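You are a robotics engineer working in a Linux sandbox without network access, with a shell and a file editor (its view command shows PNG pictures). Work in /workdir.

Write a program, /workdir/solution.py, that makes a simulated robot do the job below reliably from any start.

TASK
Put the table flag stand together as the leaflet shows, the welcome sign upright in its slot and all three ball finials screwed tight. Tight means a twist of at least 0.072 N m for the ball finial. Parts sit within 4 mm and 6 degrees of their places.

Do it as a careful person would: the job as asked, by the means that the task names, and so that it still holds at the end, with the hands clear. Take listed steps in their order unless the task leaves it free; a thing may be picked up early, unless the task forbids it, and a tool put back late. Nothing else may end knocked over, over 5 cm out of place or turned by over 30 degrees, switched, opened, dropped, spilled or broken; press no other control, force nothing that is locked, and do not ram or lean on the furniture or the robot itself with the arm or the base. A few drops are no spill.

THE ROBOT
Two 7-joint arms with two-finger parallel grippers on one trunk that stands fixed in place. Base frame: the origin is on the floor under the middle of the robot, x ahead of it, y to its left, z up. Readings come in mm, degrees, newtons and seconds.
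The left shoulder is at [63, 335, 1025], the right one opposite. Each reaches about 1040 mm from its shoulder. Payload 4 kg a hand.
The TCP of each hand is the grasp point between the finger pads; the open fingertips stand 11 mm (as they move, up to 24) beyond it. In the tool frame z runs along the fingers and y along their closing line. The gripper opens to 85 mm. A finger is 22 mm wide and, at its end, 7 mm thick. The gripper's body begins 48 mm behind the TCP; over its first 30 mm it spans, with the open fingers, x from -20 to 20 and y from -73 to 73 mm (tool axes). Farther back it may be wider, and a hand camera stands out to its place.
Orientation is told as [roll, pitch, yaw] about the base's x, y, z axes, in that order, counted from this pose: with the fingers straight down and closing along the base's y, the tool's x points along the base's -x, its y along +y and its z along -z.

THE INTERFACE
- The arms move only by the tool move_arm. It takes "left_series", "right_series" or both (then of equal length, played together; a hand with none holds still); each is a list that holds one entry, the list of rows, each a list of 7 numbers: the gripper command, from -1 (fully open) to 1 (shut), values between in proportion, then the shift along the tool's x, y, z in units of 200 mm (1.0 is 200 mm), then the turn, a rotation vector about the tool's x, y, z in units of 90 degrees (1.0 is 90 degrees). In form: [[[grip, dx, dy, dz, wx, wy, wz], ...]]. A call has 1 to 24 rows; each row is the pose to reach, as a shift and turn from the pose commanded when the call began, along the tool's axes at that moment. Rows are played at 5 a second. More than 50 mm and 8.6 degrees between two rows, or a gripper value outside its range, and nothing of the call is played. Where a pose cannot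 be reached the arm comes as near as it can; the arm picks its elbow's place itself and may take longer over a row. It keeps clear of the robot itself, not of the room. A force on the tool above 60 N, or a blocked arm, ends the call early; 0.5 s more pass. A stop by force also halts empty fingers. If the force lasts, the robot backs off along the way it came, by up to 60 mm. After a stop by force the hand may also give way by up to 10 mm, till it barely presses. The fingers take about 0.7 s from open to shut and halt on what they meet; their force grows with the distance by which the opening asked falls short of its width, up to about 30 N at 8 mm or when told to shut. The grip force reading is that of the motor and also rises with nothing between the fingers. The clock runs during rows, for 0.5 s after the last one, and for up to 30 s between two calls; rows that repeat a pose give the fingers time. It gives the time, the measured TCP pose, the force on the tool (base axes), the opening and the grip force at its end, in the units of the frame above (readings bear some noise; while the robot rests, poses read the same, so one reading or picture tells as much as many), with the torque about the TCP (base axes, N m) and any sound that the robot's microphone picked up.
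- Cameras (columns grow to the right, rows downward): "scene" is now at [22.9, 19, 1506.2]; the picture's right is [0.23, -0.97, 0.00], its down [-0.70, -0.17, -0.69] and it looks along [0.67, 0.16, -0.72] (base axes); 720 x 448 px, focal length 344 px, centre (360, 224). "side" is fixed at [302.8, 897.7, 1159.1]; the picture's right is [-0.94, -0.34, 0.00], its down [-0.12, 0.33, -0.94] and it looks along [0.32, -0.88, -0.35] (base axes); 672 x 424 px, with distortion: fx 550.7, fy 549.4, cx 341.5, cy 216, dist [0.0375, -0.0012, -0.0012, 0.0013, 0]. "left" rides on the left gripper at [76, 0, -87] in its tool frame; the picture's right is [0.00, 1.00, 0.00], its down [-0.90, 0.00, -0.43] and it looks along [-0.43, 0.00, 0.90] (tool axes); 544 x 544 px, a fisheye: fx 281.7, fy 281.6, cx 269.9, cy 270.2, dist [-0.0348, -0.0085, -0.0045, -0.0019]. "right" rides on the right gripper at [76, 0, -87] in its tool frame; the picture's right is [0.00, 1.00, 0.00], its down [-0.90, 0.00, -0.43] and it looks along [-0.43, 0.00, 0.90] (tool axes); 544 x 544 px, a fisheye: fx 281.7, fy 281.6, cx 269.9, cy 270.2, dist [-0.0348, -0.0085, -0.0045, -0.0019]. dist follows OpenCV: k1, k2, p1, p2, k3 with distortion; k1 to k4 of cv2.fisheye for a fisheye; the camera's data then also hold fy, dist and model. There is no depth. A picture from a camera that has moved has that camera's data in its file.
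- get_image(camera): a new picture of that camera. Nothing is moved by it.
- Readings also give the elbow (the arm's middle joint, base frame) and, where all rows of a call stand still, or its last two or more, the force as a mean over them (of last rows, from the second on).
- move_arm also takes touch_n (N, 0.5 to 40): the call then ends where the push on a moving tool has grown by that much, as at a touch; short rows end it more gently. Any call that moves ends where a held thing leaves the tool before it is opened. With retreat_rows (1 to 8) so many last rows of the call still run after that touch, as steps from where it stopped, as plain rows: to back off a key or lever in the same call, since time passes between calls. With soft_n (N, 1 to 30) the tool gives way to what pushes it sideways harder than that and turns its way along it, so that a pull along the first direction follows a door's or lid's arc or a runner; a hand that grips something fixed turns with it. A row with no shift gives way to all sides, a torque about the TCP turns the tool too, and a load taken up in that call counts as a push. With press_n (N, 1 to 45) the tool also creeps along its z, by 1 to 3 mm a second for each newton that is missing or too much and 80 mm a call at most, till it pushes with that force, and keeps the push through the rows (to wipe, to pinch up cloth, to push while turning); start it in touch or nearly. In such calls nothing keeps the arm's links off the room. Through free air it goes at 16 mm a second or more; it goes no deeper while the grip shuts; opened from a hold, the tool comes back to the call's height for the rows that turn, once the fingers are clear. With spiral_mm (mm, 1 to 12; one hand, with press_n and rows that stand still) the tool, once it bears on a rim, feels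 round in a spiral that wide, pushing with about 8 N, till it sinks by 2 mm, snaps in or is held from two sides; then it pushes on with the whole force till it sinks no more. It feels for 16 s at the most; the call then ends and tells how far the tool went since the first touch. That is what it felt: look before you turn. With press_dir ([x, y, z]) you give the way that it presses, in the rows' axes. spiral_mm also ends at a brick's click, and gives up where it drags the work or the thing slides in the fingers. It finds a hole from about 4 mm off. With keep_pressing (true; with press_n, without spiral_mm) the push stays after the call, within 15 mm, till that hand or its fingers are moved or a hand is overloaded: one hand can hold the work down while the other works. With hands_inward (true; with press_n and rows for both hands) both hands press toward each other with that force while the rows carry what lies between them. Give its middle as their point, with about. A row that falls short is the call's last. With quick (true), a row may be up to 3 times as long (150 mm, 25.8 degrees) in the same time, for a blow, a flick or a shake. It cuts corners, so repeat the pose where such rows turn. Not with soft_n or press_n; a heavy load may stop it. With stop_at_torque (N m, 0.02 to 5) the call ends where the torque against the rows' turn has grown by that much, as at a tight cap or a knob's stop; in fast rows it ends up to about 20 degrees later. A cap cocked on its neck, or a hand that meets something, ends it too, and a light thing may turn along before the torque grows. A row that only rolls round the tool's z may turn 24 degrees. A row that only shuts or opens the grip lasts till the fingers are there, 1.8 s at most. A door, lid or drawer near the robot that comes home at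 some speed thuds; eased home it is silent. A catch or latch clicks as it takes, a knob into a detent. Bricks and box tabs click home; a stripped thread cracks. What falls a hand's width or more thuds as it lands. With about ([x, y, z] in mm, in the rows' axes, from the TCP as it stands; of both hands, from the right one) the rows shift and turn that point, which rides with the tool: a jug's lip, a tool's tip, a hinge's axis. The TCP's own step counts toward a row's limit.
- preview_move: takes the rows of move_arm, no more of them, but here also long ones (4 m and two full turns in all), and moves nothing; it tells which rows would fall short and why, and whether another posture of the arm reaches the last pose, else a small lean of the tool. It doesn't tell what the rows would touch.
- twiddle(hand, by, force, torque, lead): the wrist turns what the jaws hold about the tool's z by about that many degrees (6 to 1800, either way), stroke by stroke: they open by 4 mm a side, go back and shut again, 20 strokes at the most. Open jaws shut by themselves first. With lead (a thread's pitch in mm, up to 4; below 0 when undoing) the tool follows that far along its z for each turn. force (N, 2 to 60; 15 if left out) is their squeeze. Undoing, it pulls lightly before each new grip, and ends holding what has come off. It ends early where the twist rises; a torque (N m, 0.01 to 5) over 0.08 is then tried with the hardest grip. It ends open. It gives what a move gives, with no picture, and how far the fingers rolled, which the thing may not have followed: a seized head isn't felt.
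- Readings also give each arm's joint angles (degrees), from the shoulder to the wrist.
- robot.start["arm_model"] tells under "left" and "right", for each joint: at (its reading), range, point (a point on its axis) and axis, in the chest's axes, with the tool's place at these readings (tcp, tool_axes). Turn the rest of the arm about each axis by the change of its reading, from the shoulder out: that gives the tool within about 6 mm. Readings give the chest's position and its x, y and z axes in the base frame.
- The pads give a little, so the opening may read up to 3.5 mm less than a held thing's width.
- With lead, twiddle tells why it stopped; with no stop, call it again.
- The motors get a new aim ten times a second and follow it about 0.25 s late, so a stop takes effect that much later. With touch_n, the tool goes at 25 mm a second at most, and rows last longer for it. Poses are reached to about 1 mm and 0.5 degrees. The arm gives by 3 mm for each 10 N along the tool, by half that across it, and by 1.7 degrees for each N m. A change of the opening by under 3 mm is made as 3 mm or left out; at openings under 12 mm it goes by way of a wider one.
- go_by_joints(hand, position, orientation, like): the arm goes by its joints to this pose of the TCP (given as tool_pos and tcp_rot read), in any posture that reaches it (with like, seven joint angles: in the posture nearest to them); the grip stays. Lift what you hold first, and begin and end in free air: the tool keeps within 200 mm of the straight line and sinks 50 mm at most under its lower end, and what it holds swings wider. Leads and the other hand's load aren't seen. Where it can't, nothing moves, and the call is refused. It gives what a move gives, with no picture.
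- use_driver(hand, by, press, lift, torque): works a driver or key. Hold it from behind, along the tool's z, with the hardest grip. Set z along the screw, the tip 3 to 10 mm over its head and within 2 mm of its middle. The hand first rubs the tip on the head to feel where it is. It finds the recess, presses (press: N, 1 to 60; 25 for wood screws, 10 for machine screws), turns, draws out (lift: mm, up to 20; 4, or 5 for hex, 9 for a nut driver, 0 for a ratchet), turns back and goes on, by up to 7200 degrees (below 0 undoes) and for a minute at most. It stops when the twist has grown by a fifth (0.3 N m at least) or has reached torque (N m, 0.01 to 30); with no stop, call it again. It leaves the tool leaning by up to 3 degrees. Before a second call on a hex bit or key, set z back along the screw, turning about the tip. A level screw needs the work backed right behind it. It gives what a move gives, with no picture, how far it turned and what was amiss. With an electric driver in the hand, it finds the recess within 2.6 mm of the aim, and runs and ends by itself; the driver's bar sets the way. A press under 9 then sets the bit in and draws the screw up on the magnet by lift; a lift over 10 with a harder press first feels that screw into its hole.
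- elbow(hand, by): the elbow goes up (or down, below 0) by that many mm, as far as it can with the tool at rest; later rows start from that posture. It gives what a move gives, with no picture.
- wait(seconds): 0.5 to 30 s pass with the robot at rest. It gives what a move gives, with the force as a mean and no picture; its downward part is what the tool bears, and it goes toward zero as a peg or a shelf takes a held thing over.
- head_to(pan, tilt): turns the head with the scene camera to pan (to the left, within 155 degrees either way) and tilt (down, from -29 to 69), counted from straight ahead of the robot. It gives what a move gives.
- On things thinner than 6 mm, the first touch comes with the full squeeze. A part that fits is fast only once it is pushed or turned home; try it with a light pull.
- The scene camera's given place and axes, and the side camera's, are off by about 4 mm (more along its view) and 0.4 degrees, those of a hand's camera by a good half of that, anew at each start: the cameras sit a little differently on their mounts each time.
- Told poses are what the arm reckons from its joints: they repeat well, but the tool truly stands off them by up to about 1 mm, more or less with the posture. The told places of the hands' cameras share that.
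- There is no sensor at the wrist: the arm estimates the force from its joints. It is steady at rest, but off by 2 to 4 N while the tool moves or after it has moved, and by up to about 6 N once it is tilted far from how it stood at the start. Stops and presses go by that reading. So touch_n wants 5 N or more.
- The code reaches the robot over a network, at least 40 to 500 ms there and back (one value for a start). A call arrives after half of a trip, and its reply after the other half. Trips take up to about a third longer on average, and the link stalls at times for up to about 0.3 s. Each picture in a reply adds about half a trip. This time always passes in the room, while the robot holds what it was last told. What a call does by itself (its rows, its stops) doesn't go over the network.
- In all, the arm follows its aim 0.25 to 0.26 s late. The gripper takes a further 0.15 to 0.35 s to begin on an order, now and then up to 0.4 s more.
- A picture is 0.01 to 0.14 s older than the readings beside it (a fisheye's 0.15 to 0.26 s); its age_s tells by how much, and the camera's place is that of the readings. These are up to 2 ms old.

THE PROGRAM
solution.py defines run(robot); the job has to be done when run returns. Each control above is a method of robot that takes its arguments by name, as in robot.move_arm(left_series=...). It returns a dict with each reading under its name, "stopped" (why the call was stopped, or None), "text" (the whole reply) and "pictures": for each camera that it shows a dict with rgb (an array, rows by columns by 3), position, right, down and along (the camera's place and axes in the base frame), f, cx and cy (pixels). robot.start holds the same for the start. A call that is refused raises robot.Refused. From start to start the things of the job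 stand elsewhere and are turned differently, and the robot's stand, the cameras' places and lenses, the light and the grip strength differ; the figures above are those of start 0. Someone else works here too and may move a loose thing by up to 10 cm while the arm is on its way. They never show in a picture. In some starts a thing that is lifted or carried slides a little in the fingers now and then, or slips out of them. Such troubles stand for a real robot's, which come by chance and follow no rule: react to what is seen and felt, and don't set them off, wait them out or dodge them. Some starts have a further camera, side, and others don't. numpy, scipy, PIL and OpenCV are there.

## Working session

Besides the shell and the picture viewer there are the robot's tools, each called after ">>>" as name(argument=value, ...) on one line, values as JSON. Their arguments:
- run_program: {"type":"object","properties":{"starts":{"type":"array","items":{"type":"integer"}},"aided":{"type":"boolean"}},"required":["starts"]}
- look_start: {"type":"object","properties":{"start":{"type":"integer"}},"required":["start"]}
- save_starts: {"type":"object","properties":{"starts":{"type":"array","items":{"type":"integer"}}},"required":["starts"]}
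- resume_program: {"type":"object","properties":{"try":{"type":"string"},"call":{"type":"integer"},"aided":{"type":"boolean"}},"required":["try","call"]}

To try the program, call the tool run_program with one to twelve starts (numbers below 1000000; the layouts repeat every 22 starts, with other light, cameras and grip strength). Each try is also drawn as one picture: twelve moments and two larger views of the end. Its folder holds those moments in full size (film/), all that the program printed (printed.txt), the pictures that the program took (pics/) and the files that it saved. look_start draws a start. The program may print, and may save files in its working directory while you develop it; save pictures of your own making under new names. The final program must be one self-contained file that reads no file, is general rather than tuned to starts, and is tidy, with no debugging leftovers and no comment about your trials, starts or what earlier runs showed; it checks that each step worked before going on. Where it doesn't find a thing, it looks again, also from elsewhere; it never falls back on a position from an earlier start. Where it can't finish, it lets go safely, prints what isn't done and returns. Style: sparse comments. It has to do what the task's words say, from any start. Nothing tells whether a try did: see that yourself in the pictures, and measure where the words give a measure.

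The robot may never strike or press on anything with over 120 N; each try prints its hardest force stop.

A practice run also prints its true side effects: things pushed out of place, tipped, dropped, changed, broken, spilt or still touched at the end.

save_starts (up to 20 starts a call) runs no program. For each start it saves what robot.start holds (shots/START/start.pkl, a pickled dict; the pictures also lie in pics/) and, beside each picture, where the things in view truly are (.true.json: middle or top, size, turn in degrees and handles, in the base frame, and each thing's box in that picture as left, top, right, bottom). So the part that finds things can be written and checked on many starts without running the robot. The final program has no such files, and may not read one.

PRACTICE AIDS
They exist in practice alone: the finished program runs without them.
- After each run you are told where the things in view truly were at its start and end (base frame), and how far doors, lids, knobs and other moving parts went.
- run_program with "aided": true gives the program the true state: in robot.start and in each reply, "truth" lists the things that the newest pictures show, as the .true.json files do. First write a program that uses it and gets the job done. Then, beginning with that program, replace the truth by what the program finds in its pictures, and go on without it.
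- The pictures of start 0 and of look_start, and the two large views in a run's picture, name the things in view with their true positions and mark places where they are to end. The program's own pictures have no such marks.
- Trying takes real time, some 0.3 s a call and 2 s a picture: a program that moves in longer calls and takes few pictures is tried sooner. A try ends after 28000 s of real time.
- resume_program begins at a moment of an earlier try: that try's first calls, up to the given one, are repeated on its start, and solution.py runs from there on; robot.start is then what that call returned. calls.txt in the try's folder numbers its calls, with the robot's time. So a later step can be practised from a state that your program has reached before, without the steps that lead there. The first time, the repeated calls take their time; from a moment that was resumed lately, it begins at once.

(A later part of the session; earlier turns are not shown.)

```bash
cd /workdir/dev; cat a_core.py d_motion.py
```

```text
import copy
import itertools
from collections import namedtuple

import cv2
import numpy as np
from scipy.spatial.transform import Rotation

HANDS = ("left", "right")
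X, Y, Z = np.eye(3)
DOWN = np.diag([-1.0, 1.0, -1.0])


# ---------------------------------------------------------------- geometry

def vec(*v):
    return np.array(v, float)


def norm(v):
    return float(np.linalg.norm(v))


def unit(v):
    v = np.asarray(v, float)
    return v / (np.linalg.norm(v, axis=-1, keepdims=True) + 1e-12)


def rot(axis, degrees):
    return Rotation.from_rotvec(unit(axis) * np.radians(degrees)).as_matrix()


def rotvec(R):
    return Rotation.from_matrix(R).as_rotvec(degrees=True)


def from_rotvec(w):
    return Rotation.from_rotvec(np.array(w, float), degrees=True).as_matrix()


def angle(a, b):
    return float(np.degrees(np.arccos(np.clip(unit(a) @ unit(b), -1, 1))))


def heading(v):
    return float(np.degrees(np.arctan2(v[1], v[0])))


def level(degrees):
    return vec(np.cos(np.radians(degrees)), np.sin(np.radians(degrees)), 0)


def wrap(degrees):
    return (degrees + 180) % 360 - 180


def frame(z, x):
    z = unit(z)
    x = unit(x - (x @ z) * z)
    return np.column_stack([x, np.cross(z, x), z])


def pose(p=(0, 0, 0), R=np.eye(3)):
    T = np.eye(4)
    T[:3, :3], T[:3, 3] = R, p
    return T


def inv(T):
    return pose(-T[:3, :3].T @ T[:3, 3], T[:3, :3].T)


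def apply(T, points):
    return np.asarray(points, float) @ T[:3, :3].T + T[:3, 3]


def shifted(T, d):
    out = np.array(T)
    out[..., :3, 3] += d
    return out


def backed(T, distance):
    return shifted(T, -distance * T[..., :3, 2])


def turned(T, R, about):
    return pose(about + R @ (T[:3, 3] - about), R @ T[:3, :3])


def swing(a, b):
    """The shortest turn that takes direction a to b."""
    return rot(np.cross(a, b), angle(a, b))


def blend(A, B, t):
    w = rotvec(A[:3, :3].T @ B[:3, :3])
    return pose(A[:3, 3] + t * (B[:3, 3] - A[:3, 3]), A[:3, :3] @ from_rotvec(t * w))


def gap(A, B):
    return norm(A[:3, 3] - B[:3, 3]), norm(rotvec(A[:3, :3].T @ B[:3, :3]))


def tool_down(camera_heading, lean=0.0, lean_heading=None):
    """Tool axes with the fingers down; a lean swings them toward lean_heading."""
    R = frame(-Z, level(camera_heading))
    way = level(camera_heading if lean_heading is None else lean_heading)
    return rot(np.cross(way, Z), lean) @ R


# -------------------------------------------------------------- kinematics

def spin(axis, q):
    K = np.cross(np.eye(3), axis)
    q = np.radians(q)[:, None, None]
    return np.eye(3) + np.sin(q) * K + (1 - np.cos(q)) * (K @ K)


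class Chain:
    def __init__(self, model, chest):
        P, A = np.array(model["point"], float), unit(model["axis"])
        tcp, axes = np.array(model["tcp"], float), np.array(model["tool_axes"], float)
        for i, q in enumerate(model["at"]):
            R = rot(A[i], -q)
            P[i + 1:] = (P[i + 1:] - P[i]) @ R.T + P[i]
            A[i + 1:] = A[i + 1:] @ R.T
            tcp, axes = R @ (tcp - P[i]) + P[i], axes @ R.T
        self.points, self.axes = P + chest, np.round(A)
        self.tcp, self.tool = tcp + chest, np.round(axes.T)
        self.low, self.high = np.array(model["range"], float).T
        self.sign = self.axes.sum(1)
        self.shoulder = vec(*self.points[0, :2], self.points[1, 2])
        self.upper, self.fore, self.hand = np.diff([*self.points[1::2, 2], self.tcp[2]])

    def forward(self, q):
        n = len(q)
        R, p = np.tile(np.eye(3), (n, 1, 1)), np.tile(self.points[0], (n, 1))
        joints, axes = np.empty((n, 7, 3)), np.empty((n, 7, 3))
        for i, link in enumerate(np.diff([*self.points, self.tcp], axis=0)):
            joints[:, i], axes[:, i] = p, R @ self.axes[i]
            R = R @ spin(self.axes[i], q[:, i])
            p = p + R @ link
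        return p, R @ self.tool, joints, axes

    def refine(self, q, T, rounds=6):
        for i in range(rounds + 1):
            p, R, joints, axes = self.forward(q)
            turn = 0.5 * np.cross(R, T[..., :3, :3], axis=-2).sum(-1)
            err = np.concatenate([T[..., :3, 3] - p, 300 * turn], 1)
            if i < rounds:
                J = np.concatenate([np.cross(axes, p[:, None] - joints), 300 * axes], 2)
                step = J @ np.linalg.solve(J.transpose(0, 2, 1) @ J + 30 * np.eye(6), err[..., None])
                q = np.clip(q + np.clip(np.degrees(step[..., 0]), -15, 15), self.low, self.high)
        return q, np.linalg.norm(err, axis=1)

    def margin(self, q):
        return np.minimum(q - self.low, self.high - q).min(-1)

    def postures(self, T):
        """Joint angles that reach T, over the elbow's swing and both wrist branches."""
        reach = T[:3, 3] - self.hand * T[:3, 2] - self.shoulder
        d = norm(reach)
        if not 330 < d < self.upper + self.fore - 4:
            return np.empty((0, 7))
        F = frame(reach, Z)
        along = (d * d + self.upper ** 2 - self.fore ** 2) / (2 * d)
        around = np.radians(np.arange(-100, 101, 10.0))[:, None]
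        elbow = along * F[:, 2] + np.sqrt(self.upper ** 2 - along ** 2) * (
            np.cos(around) * F[:, 0] + np.sin(around) * F[:, 1])
        q, R = [], np.eye(3)
        for link in (elbow, reach - elbow, np.tile(T[:3, 2], (len(elbow), 1))):
            v = unit((link[:, None] @ R)[:, 0])
            q += [np.degrees(np.arctan2(v[:, 1], v[:, 0])), np.degrees(np.arccos(v[:, 2]))]
            R = R @ spin(Z, q[-2]) @ spin(Y, q[-1])
        x = (T[:3, :3] @ self.tool.T)[:, 0] @ R
        q = np.column_stack(q + [np.degrees(np.arctan2(x[:, 1], x[:, 0]))])
        q = wrap(np.vstack([q, q * [1, 1, 1, 1, 1, -1, 1] + [0, 0, 0, 0, 180, 0, 180]]) * self.sign)
        q = q[self.margin(q) > 0]
        if len(q):
            q, err = self.refine(q, T, 4)
            q = q[(err < 1) & (self.margin(q) > 3)]
        return q


# ------------------------------------------------------------------ motion

class Trouble(Exception):
    pass


class Arm:
    def __init__(self, rig, side):
        self.rig, self.side = rig, side
        self.out = 1 if side == "left" else -1
        self.chain = Chain(rig.now["arm_model"][side], vec(*rig.now["chest position"]))
        self.grip = grip_for(self.opening)
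        self.load = self.grasps = self.way_out = None

    @property
    def T(self):
        R = Rotation.from_euler("xyz", self.rig.now[self.side + "_tcp_rot"], degrees=True)
        return pose(self.rig.now[self.side + "_tool_pos"], R.as_matrix() @ DOWN)

    @property
    def q(self):
        return vec(*self.rig.now[self.side + "_joint angles"])

    @property
    def opening(self):
        return max(0.0, self.rig.now[self.side + "_opening"])

    @property
    def other(self):
        return self.rig.arms[self.side == "left"]

    def boxes(self, T=None, q=None, opening=None):
        """The hand's and the links' boxes, as they stand or at another posture."""
        T, q = (self.T, self.q) if T is None else (T, q)
        joints = self.chain.forward(q[None])[2][0, 1::2]
        links = [placed(pose(a, frame(b - a, Z + 0.01)), box((-48, 48), (-48, 48), (-45, norm(b - a) + 45)))
                 for a, b in zip(joints, joints[1:])]
        return np.concatenate([placed(T, hand_boxes(self.opening if opening is None else opening)), *links])

    def link_room(self, q, boxes):
        shoulder, elbow, wrist = self.chain.forward(q)[2][:, 1::2, None].transpose(1, 0, 2, 3)
        t = np.linspace(0, 1, 7)[:, None]
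        P = np.concatenate([elbow + 0.6 * t * (shoulder - elbow), elbow + t * (wrist - elbow)], 1)
        return clearance(np.pad(P, ((0, 0), (0, 0), (0, 1)), constant_values=52), boxes)

    def poses(self, q):
        p, R = self.chain.forward(q)[:2]
        T = np.tile(np.eye(4), (len(q), 1, 1))
        T[:, :3, :3], T[:, :3, 3] = R, p
        return T

    def strain(self, T):
        """A cost for how far the arm must stretch to each pose; infinite out of its reach."""
        d = np.linalg.norm(backed(T, self.chain.hand)[..., :3, 3] - self.chain.shoulder, axis=-1)
        spare = self.chain.upper + self.chain.fore - 13 - d
        return np.where((d > 360) & (spare > 0), np.maximum(0, 1.5 - spare / 20), np.inf)

    def postures(self, path, boxes):
        """Postures at the path's first pose from which the rest can be followed, best first."""
        start = q = self.chain.postures(path[0])
        margin, room = np.full(len(q), 180.0), np.full(len(q), 180.0)
        for T in path:
            if not len(q):
                break
            q, err = self.chain.refine(q, T, 5)
            margin = np.minimum(margin, self.chain.margin(q))
            room = np.minimum(room, self.link_room(q, boxes))
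            good = (err < 1) & (margin > 7) & (room > 8)
            start, q, margin, room = start[good], q[good], margin[good], room[good]
        if not len(q):
            return start
        elbow = self.chain.forward(start)[2][:, 3]
        cost = (0.1 * np.abs(start - self.q).sum(1) + 3 * np.maximum(0, 30 - margin) - room
                - 0.08 * elbow[:, 2] + 0.2 * np.maximum(0, 230 - self.out * elbow[:, 1]))
        return start[np.argsort(cost)]

    def route(self, goal, boxes, rng):
        """Joint waypoints to goal: the straight way, or one bowed upward and back."""
        load = placed(inv(self.T), self.load.boxes) if self.load else NOTHING
        spheres = np.vstack([hand_beads(self.opening), beads(load)])

        def room(q):
            T = self.poses(q)
            least = np.minimum(clearance(carried(T, spheres), boxes), self.link_room(q, boxes))
            over_table = np.minimum(T[:, 0, 3] - AREA[0, 0], self.rig.span[1] - T[:, 1, 3]) - 40
            return np.minimum(least, over_table) if self.load else least

        ends = room(np.array([self.q, goal])) - 1.5
        for i in range(70):
            way = [self.q, goal]
            if i:
                first, last = rng.choice([0, 0, 0.15, 0.3], 2)
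                q = self.q + vec(first, 0.5, 1 - last)[:, None] * (goal - self.q)
                bow = rng.uniform((-1, -0.5, 0.3), (0.4, 0.5, 1)) * min(40 + 12 * i, 260) + rng.normal(0, i, (3, 3))
                back = rng.uniform(40, 130, (3, 1)) * (rng.random((3, 1)) < vec(0.4, 0, 0.4)[:, None])
                T = shifted(backed(self.poses(q), back), np.where(back, 0.2, 1) * bow)
                q[1] += rng.normal(0, np.clip(i - 15, 0, 30), 7)
                q = np.clip(self.chain.refine(q, T, 4)[0], self.chain.low + 5, self.chain.high - 5)
                way = [self.q, *q, goal]
            q = np.vstack([np.linspace(a, b, int(np.abs(b - a).max() / 2) + 3) for a, b in zip(way, way[1:])])
            tcp = self.chain.forward(q)[0]
            need = np.minimum.reduce([np.full(len(q), 18.0)] + [
                end + 0.12 * np.linalg.norm(tcp - at, axis=1) for end, at in zip(ends, tcp[[0, -1]])])
            if (room(q[::4]) >= need[::4]).all() and (room(q) >= need).all():
                return way
        return None

    def travel(self, postures, boxes):
        rng = np.random.default_rng(len(postures))
        for goal in postures[:4]:
            way = self.route(goal, boxes, rng)
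            try:
                if way:
                    for a, b in zip(way, way[1:]):
                        self.by_joints(a, b)
                    return True
            except self.rig.robot.Refused:
                continue
        return False

    def by_joints(self, a, b):
        """Goes from posture a to b, in halves where the way is curved or is refused."""
        poses, span = self.poses(np.linspace(a, b, 9)), np.abs(b - a).max()
        tcp, T = poses[:, :3, 3], poses[-1]
        if (np.linalg.norm(tcp - np.linspace(tcp[0], tcp[-1], 9), axis=1).max() < 110
                and tcp[:, 2].min() > tcp[[0, -1], 2].min() - 25):
            angles = Rotation.from_matrix(T[:3, :3] @ DOWN).as_euler("xyz", degrees=True)
            try:
                self.rig.call("go_by_joints", hand=self.side, position=T[:3, 3].tolist(),
                              orientation=angles.tolist(), like=b.tolist())
                return
            except self.rig.robot.Refused:
                if span < 20 and not self.rig.daring:
                    raise
                if span < 20:
                    if self.feel(T, 12) > 3:
                        raise Trouble(f"something is in the {self.side} arm's way")
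                    return
        self.by_joints(a, (a + b) / 2)
        self.by_joints((a + b) / 2, b)

    def play(self, steps, **options):
        """One call through (pose, grip) steps, counted from where the tool stands; True at a touch."""
        back = inv(self.T)
        rows = [[float(v) for v in (grip, *(back @ T)[:3, 3] / 200, *rotvec((back @ T)[:3, :3]) / 90)]
                for T, grip in steps]
        self.grip = steps[-1][1]
        stopped = self.rig.call("move_arm", **{self.side + "_series": [rows]}, **options)["stopped"]
        if not (stopped or "press_n" in options) and max(gap(self.T, steps[-1][0])) > 8:
            raise Trouble(f"the {self.side} arm fell short")
        return bool(stopped)

    def follow(self, T, step=20.0, **options):
        A = self.T
        shift, turn = gap(A, T)
        n = int(max(shift / step, turn / 6)) + 1
        steps = [(blend(A, T, (i + 1) / n), self.grip) for i in range(n)]
        return any(self.play(steps[i:i + 24], **options) for i in range(0, n, 24))

    def feel(self, T, force=6.0):
        """Moves toward T until something is in the way, and gives the millimetres left."""
        start, left = self.T, np.inf
        while self.follow(T, 4, touch_n=force):
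            left, before = gap(self.T, T)[0], left
            if left < 2.5 or left > before - 1.5:
                return left
            self.follow(shifted(self.T, 2.5 * unit(start[:3, 3] - T[:3, 3])))
        return 0.0

    def spiral(self, direction):
        """Presses along direction and feels round for the hole."""
        self.follow(shifted(self.T, -2.5 * direction))
        self.play([(self.T, self.grip)] * 3, press_n=8, spiral_mm=3, press_dir=(direction @ self.T[:3, :3]).tolist())

    def open_to(self, opening):
        if abs(grip_for(opening) - self.grip) > 0.01:
            self.play([(self.T, grip_for(opening))])


def grip_for(opening):
    return float(np.clip(1 - 2 * opening / 85, -1, 1))


class Rig:
    def __init__(self, robot):
        self.robot, self.now = robot, dict(robot.start)
        self.daring = 0.0
        self.span = vec(0, 0)  # the stretch of y where things have been seen, so that there is table
        self.arms = [Arm(self, side) for side in HANDS]

    def call(self, name, **arguments):
        reply = getattr(self.robot, name)(**arguments)
        self.now.update(reply)
        stopped = reply.get("stopped")
        if stopped and (not {"touch_n", "spiral_mm"} & set(arguments) or "left the tool" in stopped):
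            raise Trouble(stopped)
        return reply
```

```bash
cd /workdir/dev; cat b_boxes.py b_shapes.py
```

```text
# ------------------------------------------------------------------- boxes

NOTHING = np.empty((0, 4, 4))


def box(x, y, z):
    """An oriented box: a pose whose last row holds the half sizes."""
    low, high = np.sort(np.array([x, y, z], float)).T
    B = pose((low + high) / 2)
    B[3, :3] = (high - low) / 2
    return B


def placed(T, boxes):
    out = np.array(boxes, float).reshape(-1, 4, 4)
    out[:, :3] = T[:3, :3] @ out[:, :3]
    out[:, :3, 3] += T[:3, 3]
    return out


def grid(*axes):
    return np.stack(np.meshgrid(*axes, indexing="ij"), -1).reshape(-1, len(axes))


def beads(boxes):
    """Spheres (x, y, z, radius) that fill the boxes."""
    out = [np.empty((0, 4))]
    for B in boxes:
        radius = B[3, :3].min()
        room = B[3, :3] - radius
        counts = np.ceil(2 * room / max(1.3 * radius, 6) - 0.05).astype(int) + 1
        P = apply(B, grid(*[np.linspace(-r, r, n) for r, n in zip(room, counts)]))
        out.append(np.column_stack([P, np.full(len(P), radius)]))
    return np.vstack(out)


def carried(T, spheres):
    """The spheres, or points, at each of the poses T."""
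    P = spheres[:, :3] @ T[:, :3, :3].transpose(0, 2, 1) + T[:, None, :3, 3]
    return np.concatenate([P, np.broadcast_to(spheres[:, 3:], (*P.shape[:2], spheres.shape[1] - 3))], 2)


def dots(points):
    return np.concatenate([points, 0 * points[..., :1]], -1)


def clearance(spheres, boxes, enough=40.0):
    """Least distance to the boxes for each row of spheres; below 0 inside one."""
    S = spheres.reshape(-1, 4)
    least = np.full(len(S), float(enough))
    for B in boxes:
        reach = np.abs(B[:3, :3]) @ B[3, :3] + enough
        near = np.flatnonzero(np.abs(S[:, 2] - B[2, 3]) < reach[2] + S[:, 3])
        near = near[(np.abs(S[near, :2] - B[:2, 3]) < reach[:2] + S[near, 3:]).all(1)]
        out = np.abs((S[near, :3] - B[:3, 3]) @ B[:3, :3]) - B[3, :3]
        d = np.linalg.norm(np.maximum(out, 0), axis=1) + np.minimum(out.max(1), 0)
        least[near] = np.minimum(least[near], d - S[near, 3])
    return least.reshape(spheres.shape[:2]).min(1, initial=enough)


def hidden(eye, points, boxes, slack=0.3):
    """Which of the points lie behind a box as seen from eye."""
    R, half = boxes[:, :3, :3], boxes[:, None, 3, :3]
    origin = (eye - boxes[:, None, :3, 3]) @ R
    way = (points - eye) @ R + 1e-9
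    a, b = (-half - origin) / way, (half - origin) / way
    enter, leave = np.minimum(a, b).max(2), np.maximum(a, b).min(2)
    end = 1 - slack / np.linalg.norm(points - eye, axis=1)
    return ((enter < leave) & (enter > 0) & (enter < end)).any(0)


def fingertip(opening):
    """How far the fingers end beyond the TCP."""
    return np.sqrt(57.15 ** 2 - (opening / 2 - 4.9) ** 2) - 32.05


def hand_boxes(opening):
    inner, tip = opening / 2, fingertip(opening)
    outer = 63 + 0.13 * opening
    fingers = [((-11, 11), (inner, inner + 7), (tip - 37, tip)),
               ((-11, 11), (inner, inner + 13), (tip - 44, tip - 6)),
               ((-19, 19), (inner + 2, inner + 31), (tip - 68, tip - 42)),
               ((-19, 19), (inner + 8, (inner + 31 + outer) / 2), (tip - 82, tip - 55)),
               ((-19, 19), (25, outer), (-78 - 0.15 * opening, -52))]
    return np.array([box(x, side * np.array(y), z) for x, y, z in fingers for side in (1, -1)] + [
        box((-20, 20), (-42, 42), (-104, -48)), box((-38, 38), (-38, 38), (-225, -98)),
        box((-47, 47), (-47, 47), (-356, -190)), box((-58, -28), (-20, 20), (-121, -81)),
        box((35, 79), (-46, 46), (-170, -134)), box((35, 68), (-6, 6), (-124, -103)),
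        box((65, 99), (-16, 16), (-116, -82))])


def finger_beads(opening):
    boxes = hand_boxes(opening)[:4]
    corners = [apply(B, grid((-1, 1), (-1, 1), (1,)) * B[3, :3]) for B in boxes]
    return np.vstack([beads(boxes), dots(np.vstack(corners))])


def palm_beads(opening):
    return beads(hand_boxes(opening)[4:])


def hand_beads(opening):
    return np.vstack([finger_beads(opening), palm_beads(opening)])


# ------------------------------------------------------------------ shapes

TABLE = 740.0
UPRIGHT = np.eye(3)
ROLLS = range(0, 360, 15)


def block(x, y, z):
    return grid(x, y, z).astype(float)


def drum(radius, z, x=0.0, y=0.0):
    ring = radius * np.array([level(a) for a in range(0, 360, 12)])
    return np.vstack([ring + (x, y, height) for height in z])


def ball(radius, z):
    return np.vstack([drum(radius * np.cos(a), [z + radius * np.sin(a)]) for a in np.linspace(-1.5, 1.5, 17)])


def diamond(half_x, half_z, y):
    return vec((-half_x, 0, 0), (0, 0, half_z), (half_x, 0, 0), (0, 0, -half_z)) + (36, y, 0)


class Shape:
    """Convex solids and flat marks for the edge fit, coloured probes for the search.

    rests lists the ways it can stand or lie, as (axes, height of the origin over the table);
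    play is how far it may be off such a rest, in mm and degrees. Edges under floor lie in shadow.
    """

    def __init__(self, solids, probes=(), rests=(), marks=(), play=(0.5, 0.1), floor=-np.inf):
        self.solids, self.probes, self.rests, self.marks = solids, probes, rests, marks
        self.play, self.floor = play, floor
        self.boxes = np.array([box(*zip(V.min(0), V.max(0))) for _, V in solids])
        self.corners = np.vstack([V for _, V in solids])
        self.middle = (self.corners.min(0) + self.corners.max(0)) / 2
        self.grasps = []


class Grasps:
    """Ways to pinch a shape at one width, each given as (point, closing line, approach, depth, cost).

    The fingertips end depth past the point; bite is the least that they must reach below it
    where a surface is in their way, and sink takes them on into touch with it. The hand camera is best on
    the side that camera points to. With a slew, the fingers come in that many degrees askew and turn the
    thing as they shut.
    """

    def __init__(self, shape, width, opening, ways, camera, bite=6.0, sink=0.0, shut=0.0, slews=()):
        self.width, self.opening, self.bite, self.sink, self.shut, self.slew = width, opening, bite, sink, shut, 0.0
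        rows = [(pose(point - (fingertip(width) - depth) * unit(z), frame(z, side * np.cross(y, z))), depth, cost)
                for point, y, z, depth, cost in ways for side in (1, -1)]
        T, depth, cost = map(np.array, zip(*rows))
        hand, body = hand_boxes(width + 2), np.vstack([beads(shape.boxes), dots(shape.corners)])
        hand[:, 3, 0] += 1.5
        free = clearance(carried(np.linalg.inv(T), body), hand, 2) > -1
        self.T, self.depth, self.cost = T[free], depth[free], (cost - T[:, :3, 0] @ camera)[free]
        shape.grasps.append(self)
        for slew, side in grid(slews, (1, -1)):
            askew = copy.copy(self)
            askew.slew, askew.opening = side * slew, opening + 0.5 * slew
            shape.grasps.append(askew)


def around_axis(heights, slopes, best):
    return [(height * Z, level(roll + 90), rot(level(roll + 90), -slope) @ -Z, 11, abs(slope - best) / 30)
            for height in heights for slope in slopes for roll in ROLLS]


def base_shape():
    return Shape(
        [("white", block((-120, 120), (-37.5, 37.5), (0, 8))), ("white", block((-120, 120), (-9.5, 37.5), (8, 30))),
         ("brass", block((-53.2, 53.2), (-29.8, -19.6), (8, 16)))],
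        [("white", grid((-112, -60, -30, 30, 60, 112), (-3, 31), (30,))),
         ("white", grid((-110, -75, 75, 110), (-31,), (8,))),
         ("-white", np.vstack([grid((-135, 135), (-25, 0, 25), (15,)), grid((-100, 0, 100), (-50, 55), (15,))])),
         ("brass", grid((-40, 0, 40), (-29, -21), (15,)))],
        [(UPRIGHT, 0)],
        [("crease", block((-120, 120), y, (z,))) for y, z in (((-37.8, -9.5), 8), ((-9.5, 37.4), 30))]
        + [("dark", drum(4.7, [30.0], *hole[:2])) for hole in HOLES], floor=1)


def sign_shape():
    shape = Shape(
        [("blue", block((-49.7, 49.7), (-1.9, 1.9), (0, 36)))],
        [("blue", np.vstack([grid(np.linspace(-46, 46, 7), (0,), (29, 34)), grid((-47, 47), (0,), (12, 21))])),
         ("-blue", np.vstack([grid((-57, 57), (0,), (12, 30)), grid((-35, 0, 35), (-9, 9), (44,))]))],
        [(UPRIGHT, 8), (UPRIGHT, 0), (rot(X, 90), 2)], play=(1, 1))
    Grasps(shape, 4, 12, [(vec(x, 0, z), Y, rot(Y, lean) @ -Z, 7, abs(x) / 25 + abs(lean) / 40 + z / 4)
                          for x in (-40, -20, 0, 20, 40) for z in (30, 34) for lean in range(-75, 76, 15)], 0 * Z)
    Grasps(shape, 36, 46, [(vec(x, 0, 18), Z, rot(Z, lean) @ Y * side, 3, abs(lean) / 20)
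                           for x in (-33, 33) for side in (1, -1) for lean in range(-30, 31, 10)],
           0 * Z, bite=0.4, sink=2)
    return shape


def mast_shape(extra):
    steps = [(8.9, 21, 25), (6, 25, 75 + extra), (3.4, 75 + extra, 127 + extra), (2.35, 127 + extra, 137 + extra)]
    pin = np.vstack([drum(3.9, [0]), drum(4.7, (1, 21))])
    slope = 2.9 / (52 + extra)
    shape = Shape([("brass", pin)] + [("brass", drum(r, z)) for r, *z in steps],
                  [("brass", grid((0,), (0,), np.linspace(24, 130 + extra, 14))),
                   ("-brass", grid((0,), (0,), (150 + extra, 160 + extra, 170 + extra)))],
                  [(UPRIGHT, 7), (rot(Y, 90 + np.degrees(slope)), 8.9 + 23 * slope)], play=(1, 1.5))
    Grasps(shape, 12, 26, around_axis([58], (35, 45, 60, 75, 90, 105), 45), -1.5 * Z, bite=5)
    return shape


def finial_shape():
    shape = Shape(
        [("brass", drum(7, (0, 8))), ("brass", drum(8.4, (8, 13.4))), ("brass", ball(8.9, BALL))],
        [("brass", np.vstack([grid((0,), (-4, 4), (2, 8)), grid((0,), (-6.5, 0, 6.5), (13, 21)), [(0, 0, 27)]])),
         ("-brass", np.vstack([grid((0,), (-10, 10), (1, 5)), grid((0,), (-13, 13), (21,)), -6 * Z, 35 * Z]))],
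        [(rot(Y, 88), 8)], play=(0.7, 3))
    Grasps(shape, 18, 28, around_axis([BALL], (45, 60, 75, 90, 105, 120, 135), 60), -Z, slews=(15, 30))
    return shape


def flag_shape(colour, mark):
    halves = [np.array([(x, y, s * z) for x, z in ((6, 0), (66, 0), (77.6, 27.5), (6, 27.5)) for y in (-0.8, 0.8)])
              for s in (1, -1)]
    cloth = (colour, np.vstack([grid((0, 14, 58), (0,), (-22, 0, 22)), grid((36, 70), (0,), (-23, 23)),
                                grid((0,), (-5, 5), (-22, 22))]))
    emblem = (mark, diamond(10.5, 12, 0))
    around = ("-" + colour, np.vstack([grid((-13,), (0,), (-15, 15)), grid((15, 65), (0,), (-35, 35)), [(76, 0, 0)]]))
    shape = Shape([(colour, drum(7, (-27.5, 27.5)))] + [(colour, half) for half in halves],
                  [emblem, cloth, around] if colour == "white" else [cloth, emblem, around],
                  [(UPRIGHT, 27.5), (UPRIGHT, 41.5), (rot(Y, 4.7) @ rot(X, 90), 7), (rot(X, 90), 17)],
                  [(c, diamond(*size, y)) for c, size in ((mark, (14.3, 16.4)), ("-" + mark, (6.2, 7.1)))
                   for y in (-0.85, 0.85)], play=(5, 10))
    both = (1, -1)
    Grasps(shape, 1.6, 16, [(vec(x, 0, 17 * s), Y, rot(Y, lean) @ Z * -s, 9, x / 30 + abs(lean) / 40)
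                            for x in (23, 30, 44) for s in both for lean in range(-75, 76, 15)]
           + [(vec(59 + abs(z) / 3, 0, z), Y, rot(Y, lean) @ -X, 9, 7 + abs(lean) / 40)
              for z in (-18, -9, 0, 9, 18) for lean in range(-60, 61, 15)],
           -0.7 * X, slews=(15, 30))
    Grasps(shape, 55, 63, [(vec(x, 0, 0), Z, rot(Z, lean) @ Y * s, 8, x / 10 + abs(lean) / 12)
                           for x in (21, 26, 32, 40, 49, 58) for s in both for lean in range(-50, 51, 10)],
           -0.7 * X, bite=2.8, shut=47, slews=(8, 15, 30))
    Grasps(shape, 14, 20, [(vec(0, 0, z), rot(Z, s * tilt) @ X, rot(Z, s * tilt) @ rot(X, lean) @ Y * -s,
                            (tilt / 8 - 11 * abs(np.sin(np.radians(lean)))) / np.cos(np.radians(lean)),
                            7 + abs(lean) / 15 + abs(tilt - 20) / 10 + abs(z) / 15)
                           for z in (-12, 0, 12) for s in both for tilt in (15, 20, 30, 45)
                           for lean in range(-30, 31, 15)], 0 * Z, bite=1.5, slews=(15,))
    return shape


def flag_holder_shape():
    inside = np.vstack([grid((-47, 47), np.linspace(-95, 95, 5), (14,)), grid((-24, 0, 24), (-95, 95), (14,))])
    outside = inside + 13 * np.sign(inside) * (np.abs(inside) == (47, 95, -1))
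    pegs = [("peg", drum(3, (14, 42), -34, y)) for y in (-70, 0, 70)]
    return Shape([("board", block((-52.5, 52.5), (-100, 100), (0, 14))), *pegs],
                 [("board", inside), ("-board", outside)], [(UPRIGHT, 0)])


def leaflet_shape():
    R = rot(X, -25)
    shape = Shape([("white", block((-210, 210), (0, 2), (0, 294)) @ R.T)],
                  [("white", np.vstack([grid(np.linspace(-200, 200, 9), (0,), (6, 20)),
                                        grid((-203, 203), (0,), (50, 90, 130))]) @ R.T),
                   ("-white", np.vstack([grid((-222, 222), (0,), (10, 50, 90)) @ R.T,
                                         grid(np.linspace(-200, 200, 7), (-12,), (0,))]))],
                  [(UPRIGHT, 0)], play=(0.5, 0.5))
    shape.boxes = placed(pose(R=R), box((-210, 210), (0, 250), (0, 294)))
    return shape


HOLES = [vec(x, 14.1, 30) for x in (-90, 0, 90)]
SLOT = vec(0, -24.7, 16)
BALL = 21.0
# Under the mast's top: the middle of the flag's sleeve, and the foot of a finial that is set on
SLEEVE, ENGAGED = 34.5, 2.0
THREAD, PITCH = 5.0, 0.8
BASE, SIGN, FINIAL, LEAFLET = base_shape(), sign_shape(), finial_shape(), leaflet_shape()
SHORT_MAST, TALL_MAST, FLAG_HOLDER = mast_shape(0), mast_shape(35), flag_holder_shape()
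PINK_FLAG, RED_FLAG, WHITE_FLAG = flag_shape("pink", "white"), flag_shape("red", "white"), flag_shape("white", "blue")
SIGN_HOLDER = Shape([("board", block((-60, 60), (-18, 18), (0, 8))), ("board", block((-55, 55), (-7, 7), (8, 16)))])
MAST_HOLDER = Shape([("board", block((-100, 100), (-35, 35), (0, 28)))])
OPEN_HAND = Shape([("dark", apply(B, block((-1, 1), (-1, 1), (-1, 1)) * B[3, :3])) for B in hand_boxes(50)])


class Part:
    """A thing on the table, or riding on a host: another part or a hand."""

    def __init__(self, name, shape, T=None):
        self.name, self.shape, self.host, self.local = name, shape, None, T

    @property
    def T(self):
        return self.host.T @ self.local if self.host else self.local

    @T.setter
    def T(self, T):
        self.local = inv(self.host.T) @ T if self.host else T

    def rides_on(self, other):
        return self is other or isinstance(self.host, Part) and self.host.rides_on(other)

    def hand_to(self, host):
        T, self.host = self.T, host
        self.T = T

    @property
    def boxes(self):
        return NOTHING if self.local is None else placed(self.T, self.shape.boxes)

    @property
    def middle(self):
        return apply(self.T, self.shape.middle)


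def top_of(mast):
    return mast.shape.corners[:, 2].max()
```

```bash
cd /workdir/dev; cat c_vision.py
```

```text
# ------------------------------------------------------------------ vision

AREA = vec((470, -430), (1000, 640))
# log(red / green) and log(green / blue), counted from those of the table's wood
HUES = {"wood": (0.01, 0.05), "white": (-0.14, -0.18), "brass": (0.15, 0.58), "red": (0.75, -0.06),
        "pink": (0.28, -0.33), "blue": (-0.46, -0.5)}


def ramp(v, low, high):
    return np.clip((v - low) / (high - low), 0, 1)


def in_area(P):
    return ((P[..., :2] > AREA[0]) & (P[..., :2] < AREA[1])).all(-1)


class Picture:
    """A hand camera's picture; blockers are the robot's own boxes in it."""

    def __init__(self, data, tool, blockers):
        self.tool, self.blockers, self.told = tool, blockers, vec(*data["position"])
        self.eye, self.axes = self.told, np.column_stack([data[k] for k in ("right", "down", "along")])
        self.f, self.centre, self.dist = data["f"], vec(data["cx"], data["cy"]), data["dist"]
        self.rgb = cv2.GaussianBlur(np.float32(data["rgb"]), (0, 0), 0.7)
        r, g, b = np.log(self.rgb + 6).transpose(2, 0, 1)
        self.tones = np.dstack([r - g, g - b, g])
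        self.pixels = grid(np.arange(2, self.rgb.shape[0], 4), np.arange(2, self.rgb.shape[1], 4))[:, ::-1]
        self.rays = self.ray(self.pixels)
        self.open = np.linalg.norm(self.pixels - self.centre, axis=1) < 1.02 * self.f
        self.maps = {}
        self.mask(blockers)

    def mask(self, boxes):
        """Counts the pixels that show these boxes as unseen."""
        self.open = self.open & ~hidden(self.eye, self.eye + 2000 * self.rays, boxes)
        self.free = np.kron(self.open.reshape(self.rgb.shape[0] // 4, -1), np.ones((4, 4), bool))
        self.free[[0, -1]] = self.free[:, [0, -1]] = False
        return self

    def bend(self, theta):
        return theta * (1 + theta ** 2 * np.polyval(self.dist[::-1], theta ** 2))

    def project(self, P):
        d = (P - self.eye) @ self.axes
        r = np.hypot(d[..., 0], d[..., 1]) + 1e-9
        theta = np.minimum(np.arctan2(r, d[..., 2]), 1.4)
        return self.centre + d[..., :2] * (self.f * self.bend(theta) / r)[..., None]

    def ray(self, uv):
        d = (uv - self.centre) / self.f
        angles = np.linspace(0, 1.4, 100)
        theta = np.interp(np.linalg.norm(d, axis=1), self.bend(angles), angles)[:, None]
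        return np.hstack([unit(d) * np.sin(theta), np.cos(theta)]) @ self.axes.T

    def at_height(self, rays, z):
        return self.eye + rays * ((z - self.eye[2]) / np.minimum(rays[:, 2], -1e-3))[:, None]

    def index(self, uv):
        u, v = np.moveaxis(np.clip(np.rint(uv), 0, vec(*self.free.shape[::-1]) - 1).astype(int), -1, 0)
        return v, u

    def table_tones(self):
        tones = self.tones[self.index(self.pixels[self.open & in_area(self.at_height(self.rays, TABLE))])]
        return tones[np.linalg.norm(tones[:, :2] - np.median(tones[:, :2], 0), axis=1) < 0.08]

    def develop(self, wood, lens_offset):
        self.eye = self.told + self.tool[:3, :3] @ lens_offset
        a, b, light = (self.tones - np.float32(wood)).transpose(2, 0, 1)
        distance = np.array([np.hypot(a - hue[0], b - hue[1]) for hue in HUES.values()])
        weight = np.exp((distance.min(0) - distance) / 0.07)
        maps = dict(zip(HUES, weight / weight.sum(0)))
        maps["white"] *= ramp(light, -0.9, -0.45)
        maps["dark"] = ramp(-light, 0.25, 0.85)
        maps["board"] = cv2.GaussianBlur(maps["wood"] * ramp(light + 3 * b, -0.4, 0.8), (0, 0), 1)
        maps["peg"] = ramp(-light, -0.4, 0.6)
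        self.maps = maps

    def shade(self, colour, uv, exact=False):
        image = self.maps[colour.lstrip("-")]
        value = sample(image, uv) if exact else image[self.index(uv)]
        return 1 - value if colour[0] == "-" else value


def sample(image, uv):
    return cv2.remap(image, np.float32(uv), None, cv2.INTER_LINEAR, borderMode=cv2.BORDER_REPLICATE)


def agreement(colour, P, pictures, unseen=0.0):
    total, count = 0.3 * unseen, 0.3
    for picture in pictures:
        uv = picture.project(P)
        free = picture.free[picture.index(uv)]
        total, count = total + free * picture.shade(colour, uv), count + free
    return total / count


def likeness(shape, poses, pictures, unseen=0.0):
    """How well the colours at the shape's probes suit each of the poses, from 0 to 1."""
    scores = [agreement(colour, carried(poses, probes), pictures, unseen).mean(1) for colour, probes in shape.probes]
    return scores[0] ** 0.8 * np.prod(np.add(scores[1:], 0.15) / 1.15, 0) ** 0.7


def scatter(shape, poses, sigma, rng):
    """The poses, shaken about the shape's middle by sigma (x, y, z, and turns about them)."""
    noise = rng.normal(0, sigma, (len(poses), 6))
    out = poses.copy()
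    out[:, :3, :3] = from_rotvec(noise[:, 3:]) @ poses[:, :3, :3]
    out[:, :3, 3] += noise[:, :3] + (poses[:, :3, :3] - out[:, :3, :3]) @ shape.middle
    return out


def guesses(shape, pictures, scenery, rng, count):
    """Resting poses that put one of the shape's probes where the pictures agree on its colour."""
    colour, probes = shape.probes[0]
    rests = np.array([pose((0, 0, TABLE + z), R) for R, z in shape.rests])
    T = scatter(shape, rests[rng.integers(len(rests), size=600)], vec(0, 0, *shape.play, shape.play[1], 0) / 2, rng)
    pins = carried(T, probes)[np.arange(len(T)), rng.integers(len(probes), size=len(T))]
    which, spots = [np.empty(0, int)], [np.empty((0, 3))]
    for picture in pictures:
        rays = picture.rays[picture.open & (picture.shade(colour, picture.pixels) > 0.5)]
        if len(rays):
            which.append(rng.integers(len(T), size=3000))
            spots.append(picture.at_height(rays[rng.integers(len(rays), size=3000)], pins[which[-1], 2]))
    which, spots = np.concatenate(which), np.vstack(spots)
    possible = in_area(spots) & (clearance(dots(spots[:, None]), scenery, 4) > 3)
    weight = possible * agreement(colour, spots, pictures) ** 3
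    if weight.sum() < 1:
        return NOTHING
    _, cell, crowd = np.unique(np.floor(spots / 20), axis=0, return_inverse=True, return_counts=True)
    weight /= crowd[cell] + 10
    chosen = rng.choice(len(spots), count, p=weight / weight.sum())
    turns = np.tile(np.eye(4), (count, 1, 1))
    turns[:, :3, :3], turns[:, :3, 3] = spin(Z, rng.uniform(0, 360, count)), spots[chosen]
    return turns @ shifted(T[which[chosen]], -pins[which[chosen]])


def distinct(shape, poses, scores, apart, count):
    """Indices of the best poses that differ from each other by more than apart."""
    marks = carried(poses, shape.probes[0][1][[0, -1]])
    keep, left = [], np.argsort(-scores)
    while len(left) and len(keep) < count:
        keep.append(left[0])
        left = left[np.linalg.norm(marks[left] - marks[left[0]], axis=2).max(1) > apart]
    return keep


def climb(shape, poses, pictures, sigma, rng, count):
    """The count best distinct poses, each improved by shrinking random steps."""
    scores = likeness(shape, poses, pictures)
    for scale, keep in zip((1, 0.8, 0.6, 0.45, 0.3, 0.2, 0.12), (10, 8, 6, 4, 3, 2, 2)):
        best = distinct(shape, poses, scores, 10, keep * count)
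        poses = np.repeat(poses[best], 240 // keep, 0)
        poses = scatter(shape, poses, scale * sigma * (np.arange(len(poses)) % (240 // keep) > 0)[:, None], rng)
        scores = likeness(shape, poses, pictures).reshape(len(best), -1)
        poses, scores = poses[scores.argmax(1) + scores.shape[1] * np.arange(len(best))], scores.max(1)
    return poses[distinct(shape, poses, scores, 10, count)]


def outline(shape, eye, spacing):
    """The shape's visible edges as (colour, points, tangents, outward normals) in its own frame."""
    pieces, cones, out = [*shape.solids, *shape.marks], [], []
    for _, V in pieces:
        W = (V - eye) @ frame(V.mean(0) - eye, vec(0.6, 0.5, 0.4))
        ring = V[cv2.convexHull(np.float32(100 * W[:, :2] / np.maximum(W[:, 2:], 1)), returnPoints=False).ravel()]
        edge = np.roll(ring, -1, 0) - ring
        cones.append((ring, edge, np.cross(edge, unit(ring - eye))))
    for i, ((colour, _), (ring, edge, normal)) in enumerate(zip(pieces, cones)):
        length = np.linalg.norm(normal, axis=1) + 1e-9
        ends = np.cumsum(length)
        at = np.arange(spacing / 2, ends[-1], spacing)
        k = np.searchsorted(ends, at)
        P, N = ring[k] + edge[k] * (1 - (ends[k] - at) / length[k])[:, None], unit(normal[k])
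        keep = ~hidden(eye, P, shape.boxes[[c != colour or i >= len(shape.solids) for c, _ in shape.solids]])
        keep &= P[:, 2] > shape.floor
        for j, (c, _) in enumerate(shape.solids):
            if c == colour and j != i:
                keep &= ((P + 0.5 * N - eye) @ cones[j][2].T > 0).any(1)
        if keep.any():
            out.append((colour, P[keep], unit(edge[k][keep]), N[keep]))
    return out


def edges(picture, part, blockers, reach):
    """Rows of (point, pixels per mm across the edge, pixels to the edge found, its strength)."""
    eye = apply(inv(part.T), picture.eye)
    steps = np.arange(-reach - 2, reach + 2.01, 0.5)
    rows = [np.empty((0, 8))]
    for colour, P, T, N in outline(part.shape, eye, 3.5 * norm(eye - part.shape.middle) / picture.f):
        P, T, N = apply(part.T, P), T @ part.T[:3, :3].T, N @ part.T[:3, :3].T
        uv = picture.project(P)
        seen = picture.free[picture.index(uv)] & ~hidden(picture.eye, P, blockers) & (P[:, 2] > TABLE - 3)
        if not seen.any():
            continue
        P, T, N, uv = P[seen], T[seen], N[seen], uv[seen]
        across = unit((picture.project(P + 0.1 * T) - uv) @ [[0, 1], [-1, 0]])
        gain = 10 * ((picture.project(P + 0.1 * N) - uv) * across).sum(1, keepdims=True)
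        line = uv[:, None] + steps[:, None] * (across * np.sign(gain))[:, None]
        rgb, gate = sample(picture.rgb, line), 0.6
        if colour != "crease":
            shade = picture.shade(colour, line, True)
            gate = np.clip(0.3 + shade[:, :-6] - shade[:, 6:], 0, 1)
        contrast = np.linalg.norm(rgb[:, 2:-4] - rgb[:, 4:-2], axis=2) / (rgb.mean((1, 2))[:, None] + 30)
        response = np.sqrt(contrast) * gate
        k = 1 + (response[:, 1:-1] / (1 + (steps[4:-4] / (1.5 * reach)) ** 2)).argmax(1)
        before, peak, after = (response[np.arange(len(P)), k + d] for d in (-1, 0, 1))
        offset = steps[k + 3] + 0.25 * np.clip((after - before) / (2 * peak - before - after + 1e-6), -1, 1)
        strength = np.minimum(peak / 0.3, 1) * (peak >= np.maximum(before, after))
        rows.append(np.column_stack([P, N * np.abs(gain), offset, strength]))
    return np.vstack(rows)


def fit(parts, priors, pictures, scenery, reaches=(8, 6, 4, 3, 2, 2), play=(0.2, 1.5)):
    """Fits the parts' poses on their hosts to the edges; a prior is (frame, sigma along and about its axes).

    play is how far the first picture's camera, and each other one, may be off its place. Blur may widen or
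    narrow an outline, so that is left free too. Returns, for each part and picture, how many edge points
    were in view and how well they matched.
    """
    starts, eyes = [(part.local, part.T) for part in parts], [picture.eye for picture in pictures]
    shape, n = (len(parts), len(pictures)), 6 * len(parts)
    m = n + 3 * len(pictures)
    sigma = np.concatenate([s for _, s in priors] + [[play[j > 0]] * 3 for j in range(len(pictures))]
                           + [np.full(np.prod(shape), 0.5)]) + 1e-3
    x = np.zeros(len(sigma))
    for reach in reaches:
        found, J = [], []
        for part in parts:
            others = [scenery] + [other.boxes for other in parts if other is not part]
            for j, picture in enumerate(pictures):
                rows = edges(picture, part, np.concatenate(others + [picture.blockers]), reach)
                A = np.zeros((len(rows), len(x)))
                for i, (F, _) in enumerate(priors):
                    if part.rides_on(parts[i]):
                        moment = np.radians(np.cross(rows[:, :3] - apply(F, x[6 * i:6 * i + 3]), rows[:, 3:6]))
                        A[:, 6 * i:6 * i + 6] = np.hstack([rows[:, 3:6] @ F[:3, :3], moment @ F[:3, :3]])
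                A[:, n + 3 * j:n + 3 * j + 3] = -rows[:, 3:6]
                A[:, m + len(J)] = 1
                found.append(rows[:, 6:])
                J.append(A)
        J, (offset, strength) = np.vstack(J), np.vstack(found).T
        step = np.zeros(len(x))
        for scale in np.geomspace(reach, reach / 3, 5):
            weight = strength ** 2 / (1 + ((offset - J @ step) / scale) ** 2) ** 2 / 1.5 ** 2
            step = np.linalg.solve((J.T * weight) @ J + np.diag(sigma ** -2), J.T @ (weight * offset) - x / sigma ** 2)
        x[:m] += step[:m]
        for part, (F, _), (local, T), move in zip(parts, priors, starts, x[:n].reshape(-1, 6)):
            part.local = local @ inv(T) @ F @ pose(move[:3], from_rotvec(move[3:])) @ inv(F) @ T
        for j, picture in enumerate(pictures):
            picture.eye = eyes[j] + x[n + 3 * j:n + 3 * j + 3]
    for picture, eye in zip(pictures, eyes):
        picture.eye = eye
    match = np.split(strength / (1 + (offset - J @ step) ** 4), np.cumsum([len(f) for f in found])[:-1])
    return np.reshape([len(k) for k in match], shape), np.reshape([k.sum() for k in match], shape)


def presence(part, pictures, scenery):
    """The share of the part's unhidden probes that show its colour; 1 if too few are in view."""
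    colour, probes = next(group for group in part.shape.probes if group[0] == part.shape.solids[0][0])
    P, shades = apply(part.T, probes), []
    for picture in pictures:
        uv = picture.project(P)
        seen = picture.free[picture.index(uv)] & ~hidden(picture.eye, P, scenery)
        nearby = [picture.shade(colour, uv[seen] + d) for d in grid((-3, 0, 3), (-3, 0, 3))]
        shades += list(np.max(nearby, 0))
    return np.mean(shades) if len(shades) >= 0.7 * len(probes) else 1.0


def rate(shape, T, pictures, masked, scenery, slack=1.0):
    """Fits a loose part from pose T; gives how well the pictures bear it out, from 0 to 1, and the pose."""
    part = Part("", shape, T)
    near = np.argsort([norm(picture.eye - part.middle) for picture in pictures])[:6]
    prior = pose(part.middle), vec(10, 10, *slack * np.repeat(shape.play, (1, 2)), 15)
    seen, matched = fit([part], [prior], [pictures[i] for i in near], scenery, (5, 3, 2, 2), (0.8, 0.8))
    quality = matched.sum() / (seen.sum() + 15) * likeness(shape, part.T[None], [masked[i] for i in near], 0.6)[0]
    return np.sqrt(quality) * (clearance(dots(part.middle[None, None]), scenery, 1)[0] > -2), part.T


def search(shape, pictures, scenery, decoys, rng, count=1, slack=1.0, hints=()):
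    """Where such parts rest, as (quality, pose), the best first; decoys are known things of their colours."""
    lift, tilt = np.multiply(shape.play, slack)
    masked = [copy.copy(picture).mask(decoys) for picture in pictures]
    poses = guesses(shape, masked, scenery, rng, 5000)
    if len(poses):
        poses = climb(shape, poses, masked, vec(6, 6, lift, tilt, tilt, 12), rng, 2 + 2 * count)
    found, best = [rate(shape, T, pictures, masked, scenery, slack) for T in (*poses, *hints)], []
    for quality, T in sorted(found, key=lambda f: -f[0]):
        if quality > 0.12 and all(norm(apply(T, shape.middle) - apply(B, shape.middle)) > 15 for _, B in best):
            best.append((quality, T))
    return best


def realigned(part, prior, pictures, scenery, rng):
    """The pose, well beyond the prior's range if need be, whose outline best follows its colour's border."""
    (F, sigma), best, rims = prior, np.zeros(6), []
    for picture in pictures:
        eye = apply(inv(part.T), picture.eye)
        pixel = norm(eye - part.shape.middle) / picture.f
        for colour, P, _, N in outline(part.shape, eye, 5 * pixel):
            seen = ~hidden(picture.eye, apply(part.T, P), np.concatenate([scenery, picture.blockers]))
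            if colour != "crease":
                rims.append((picture, colour, P[seen], pixel * N[seen]))
    for scale, width in ((2.5, 4), (1.2, 3), (0.6, 2), (0.3, 1.5)):
        x = np.vstack([best, best + rng.normal(0, scale, (400, 6))])
        moves = np.tile(np.eye(4), (len(x), 1, 1))
        moves[:, :3, 3], moves[:, :3, :3] = x[:, :3] * sigma[:3], from_rotvec(x[:, 3:] * sigma[3:])
        poses, score = F @ moves @ inv(F) @ part.T, -0.1 * (x ** 2).sum(1)
        for picture, colour, P, N in rims:
            inner, outer = (picture.project(carried(poses, P + side * width * N)) for side in (-1, 1))
            step = picture.shade(colour, inner) - picture.shade(colour, outer)
            score += (step * picture.free[picture.index(inner)]).sum(1)
        best = x[score.argmax()]
    return poses[score.argmax()]


def swivelled(flag, pictures, scenery):
    """The flag's pose, turned about its sleeve if its edges and colours fit clearly better so."""
    def support(T):
        part = Part("", flag.shape, T)
        rows = np.vstack([edges(picture, part, np.concatenate([scenery, picture.blockers]), 5) for picture in pictures])
        return (rows[:, 7] / (1 + (rows[:, 6] / 2.5) ** 4) - 0.4).sum()

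    turns = np.arange(-180, 180, 4)
    poses = flag.T @ np.array([pose(R=rot(Z, turn)) for turn in turns])
    scores = 100 * likeness(flag.shape, poses, pictures, 0.5) + [*map(support, poses)]
    return poses[(scores + 6 * (turns == 0) - np.abs(turns) / 30).argmax()]


def right_way_up(sign, pictures):
    """The sign's pose that has the lettering, which is lighter than the rest, in its upper half."""
    bands = apply(sign.T, grid(np.arange(-38, 39), (0,), (12, 24))).reshape(-1, 2, 3)
    lead = 0.0
    for picture in pictures:
        pixels = picture.index(picture.project(bands))
        lead += picture.free[pixels].all(1) @ np.diff(picture.tones[pixels][..., 2])[:, 0]
    return sign.T if lead > 0 else sign.T @ pose(36 * Z, rot(Y, 180))


def track(parts, priors, pictures, scenery, doubted=None, other=None):
    """Fits the parts, and again with the doubted one at another pose, which is kept if it is clearly better."""
    starts = [part.local for part in parts]
    seen, matched = fit(parts, priors, pictures, scenery)
    if doubted:
        first, moved = [part.local for part in parts], [part.rides_on(doubted) for part in parts]
        for part, local in zip(parts, starts):
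            part.local = local
        doubted.T = other
        seen_there, matched_there = fit(parts, priors, pictures, scenery, (5, 4, 3, 2, 2))
        if (matched_there - matched)[moved].sum() > 5 + 0.2 * max(0, (seen_there - seen)[moved].sum()):
            return seen_there, matched_there
        for part, local in zip(parts, first):
            part.local = local
    return seen, matched


def lens_offset(pictures, opening):
    """How far the camera sits off its told place, from where it sees the open fingers' pads."""
    pads = Shape([("dark", vec((-11, 0, 0), (8, 0, 0), (-11, 0, -30)) + (0, side * opening / 2, fingertip(opening)))
                  for side in (1, -1)])
    rows = []
    for picture in map(copy.copy, pictures):
        picture.blockers, picture.free = NOTHING, np.ones_like(picture.free)
        part = Part("", pads, picture.tool)
        _, matched = fit([part], [(picture.tool, vec(5, 5, 5, 0, 0, 0))], [picture], NOTHING, (12, 8, 5, 3, 2, 2))
        rows.append((matched.sum(), *-(inv(picture.tool) @ part.T)[:3, 3]))
    return np.median(sorted(rows)[len(rows) // 3:], 0)[1:]
```

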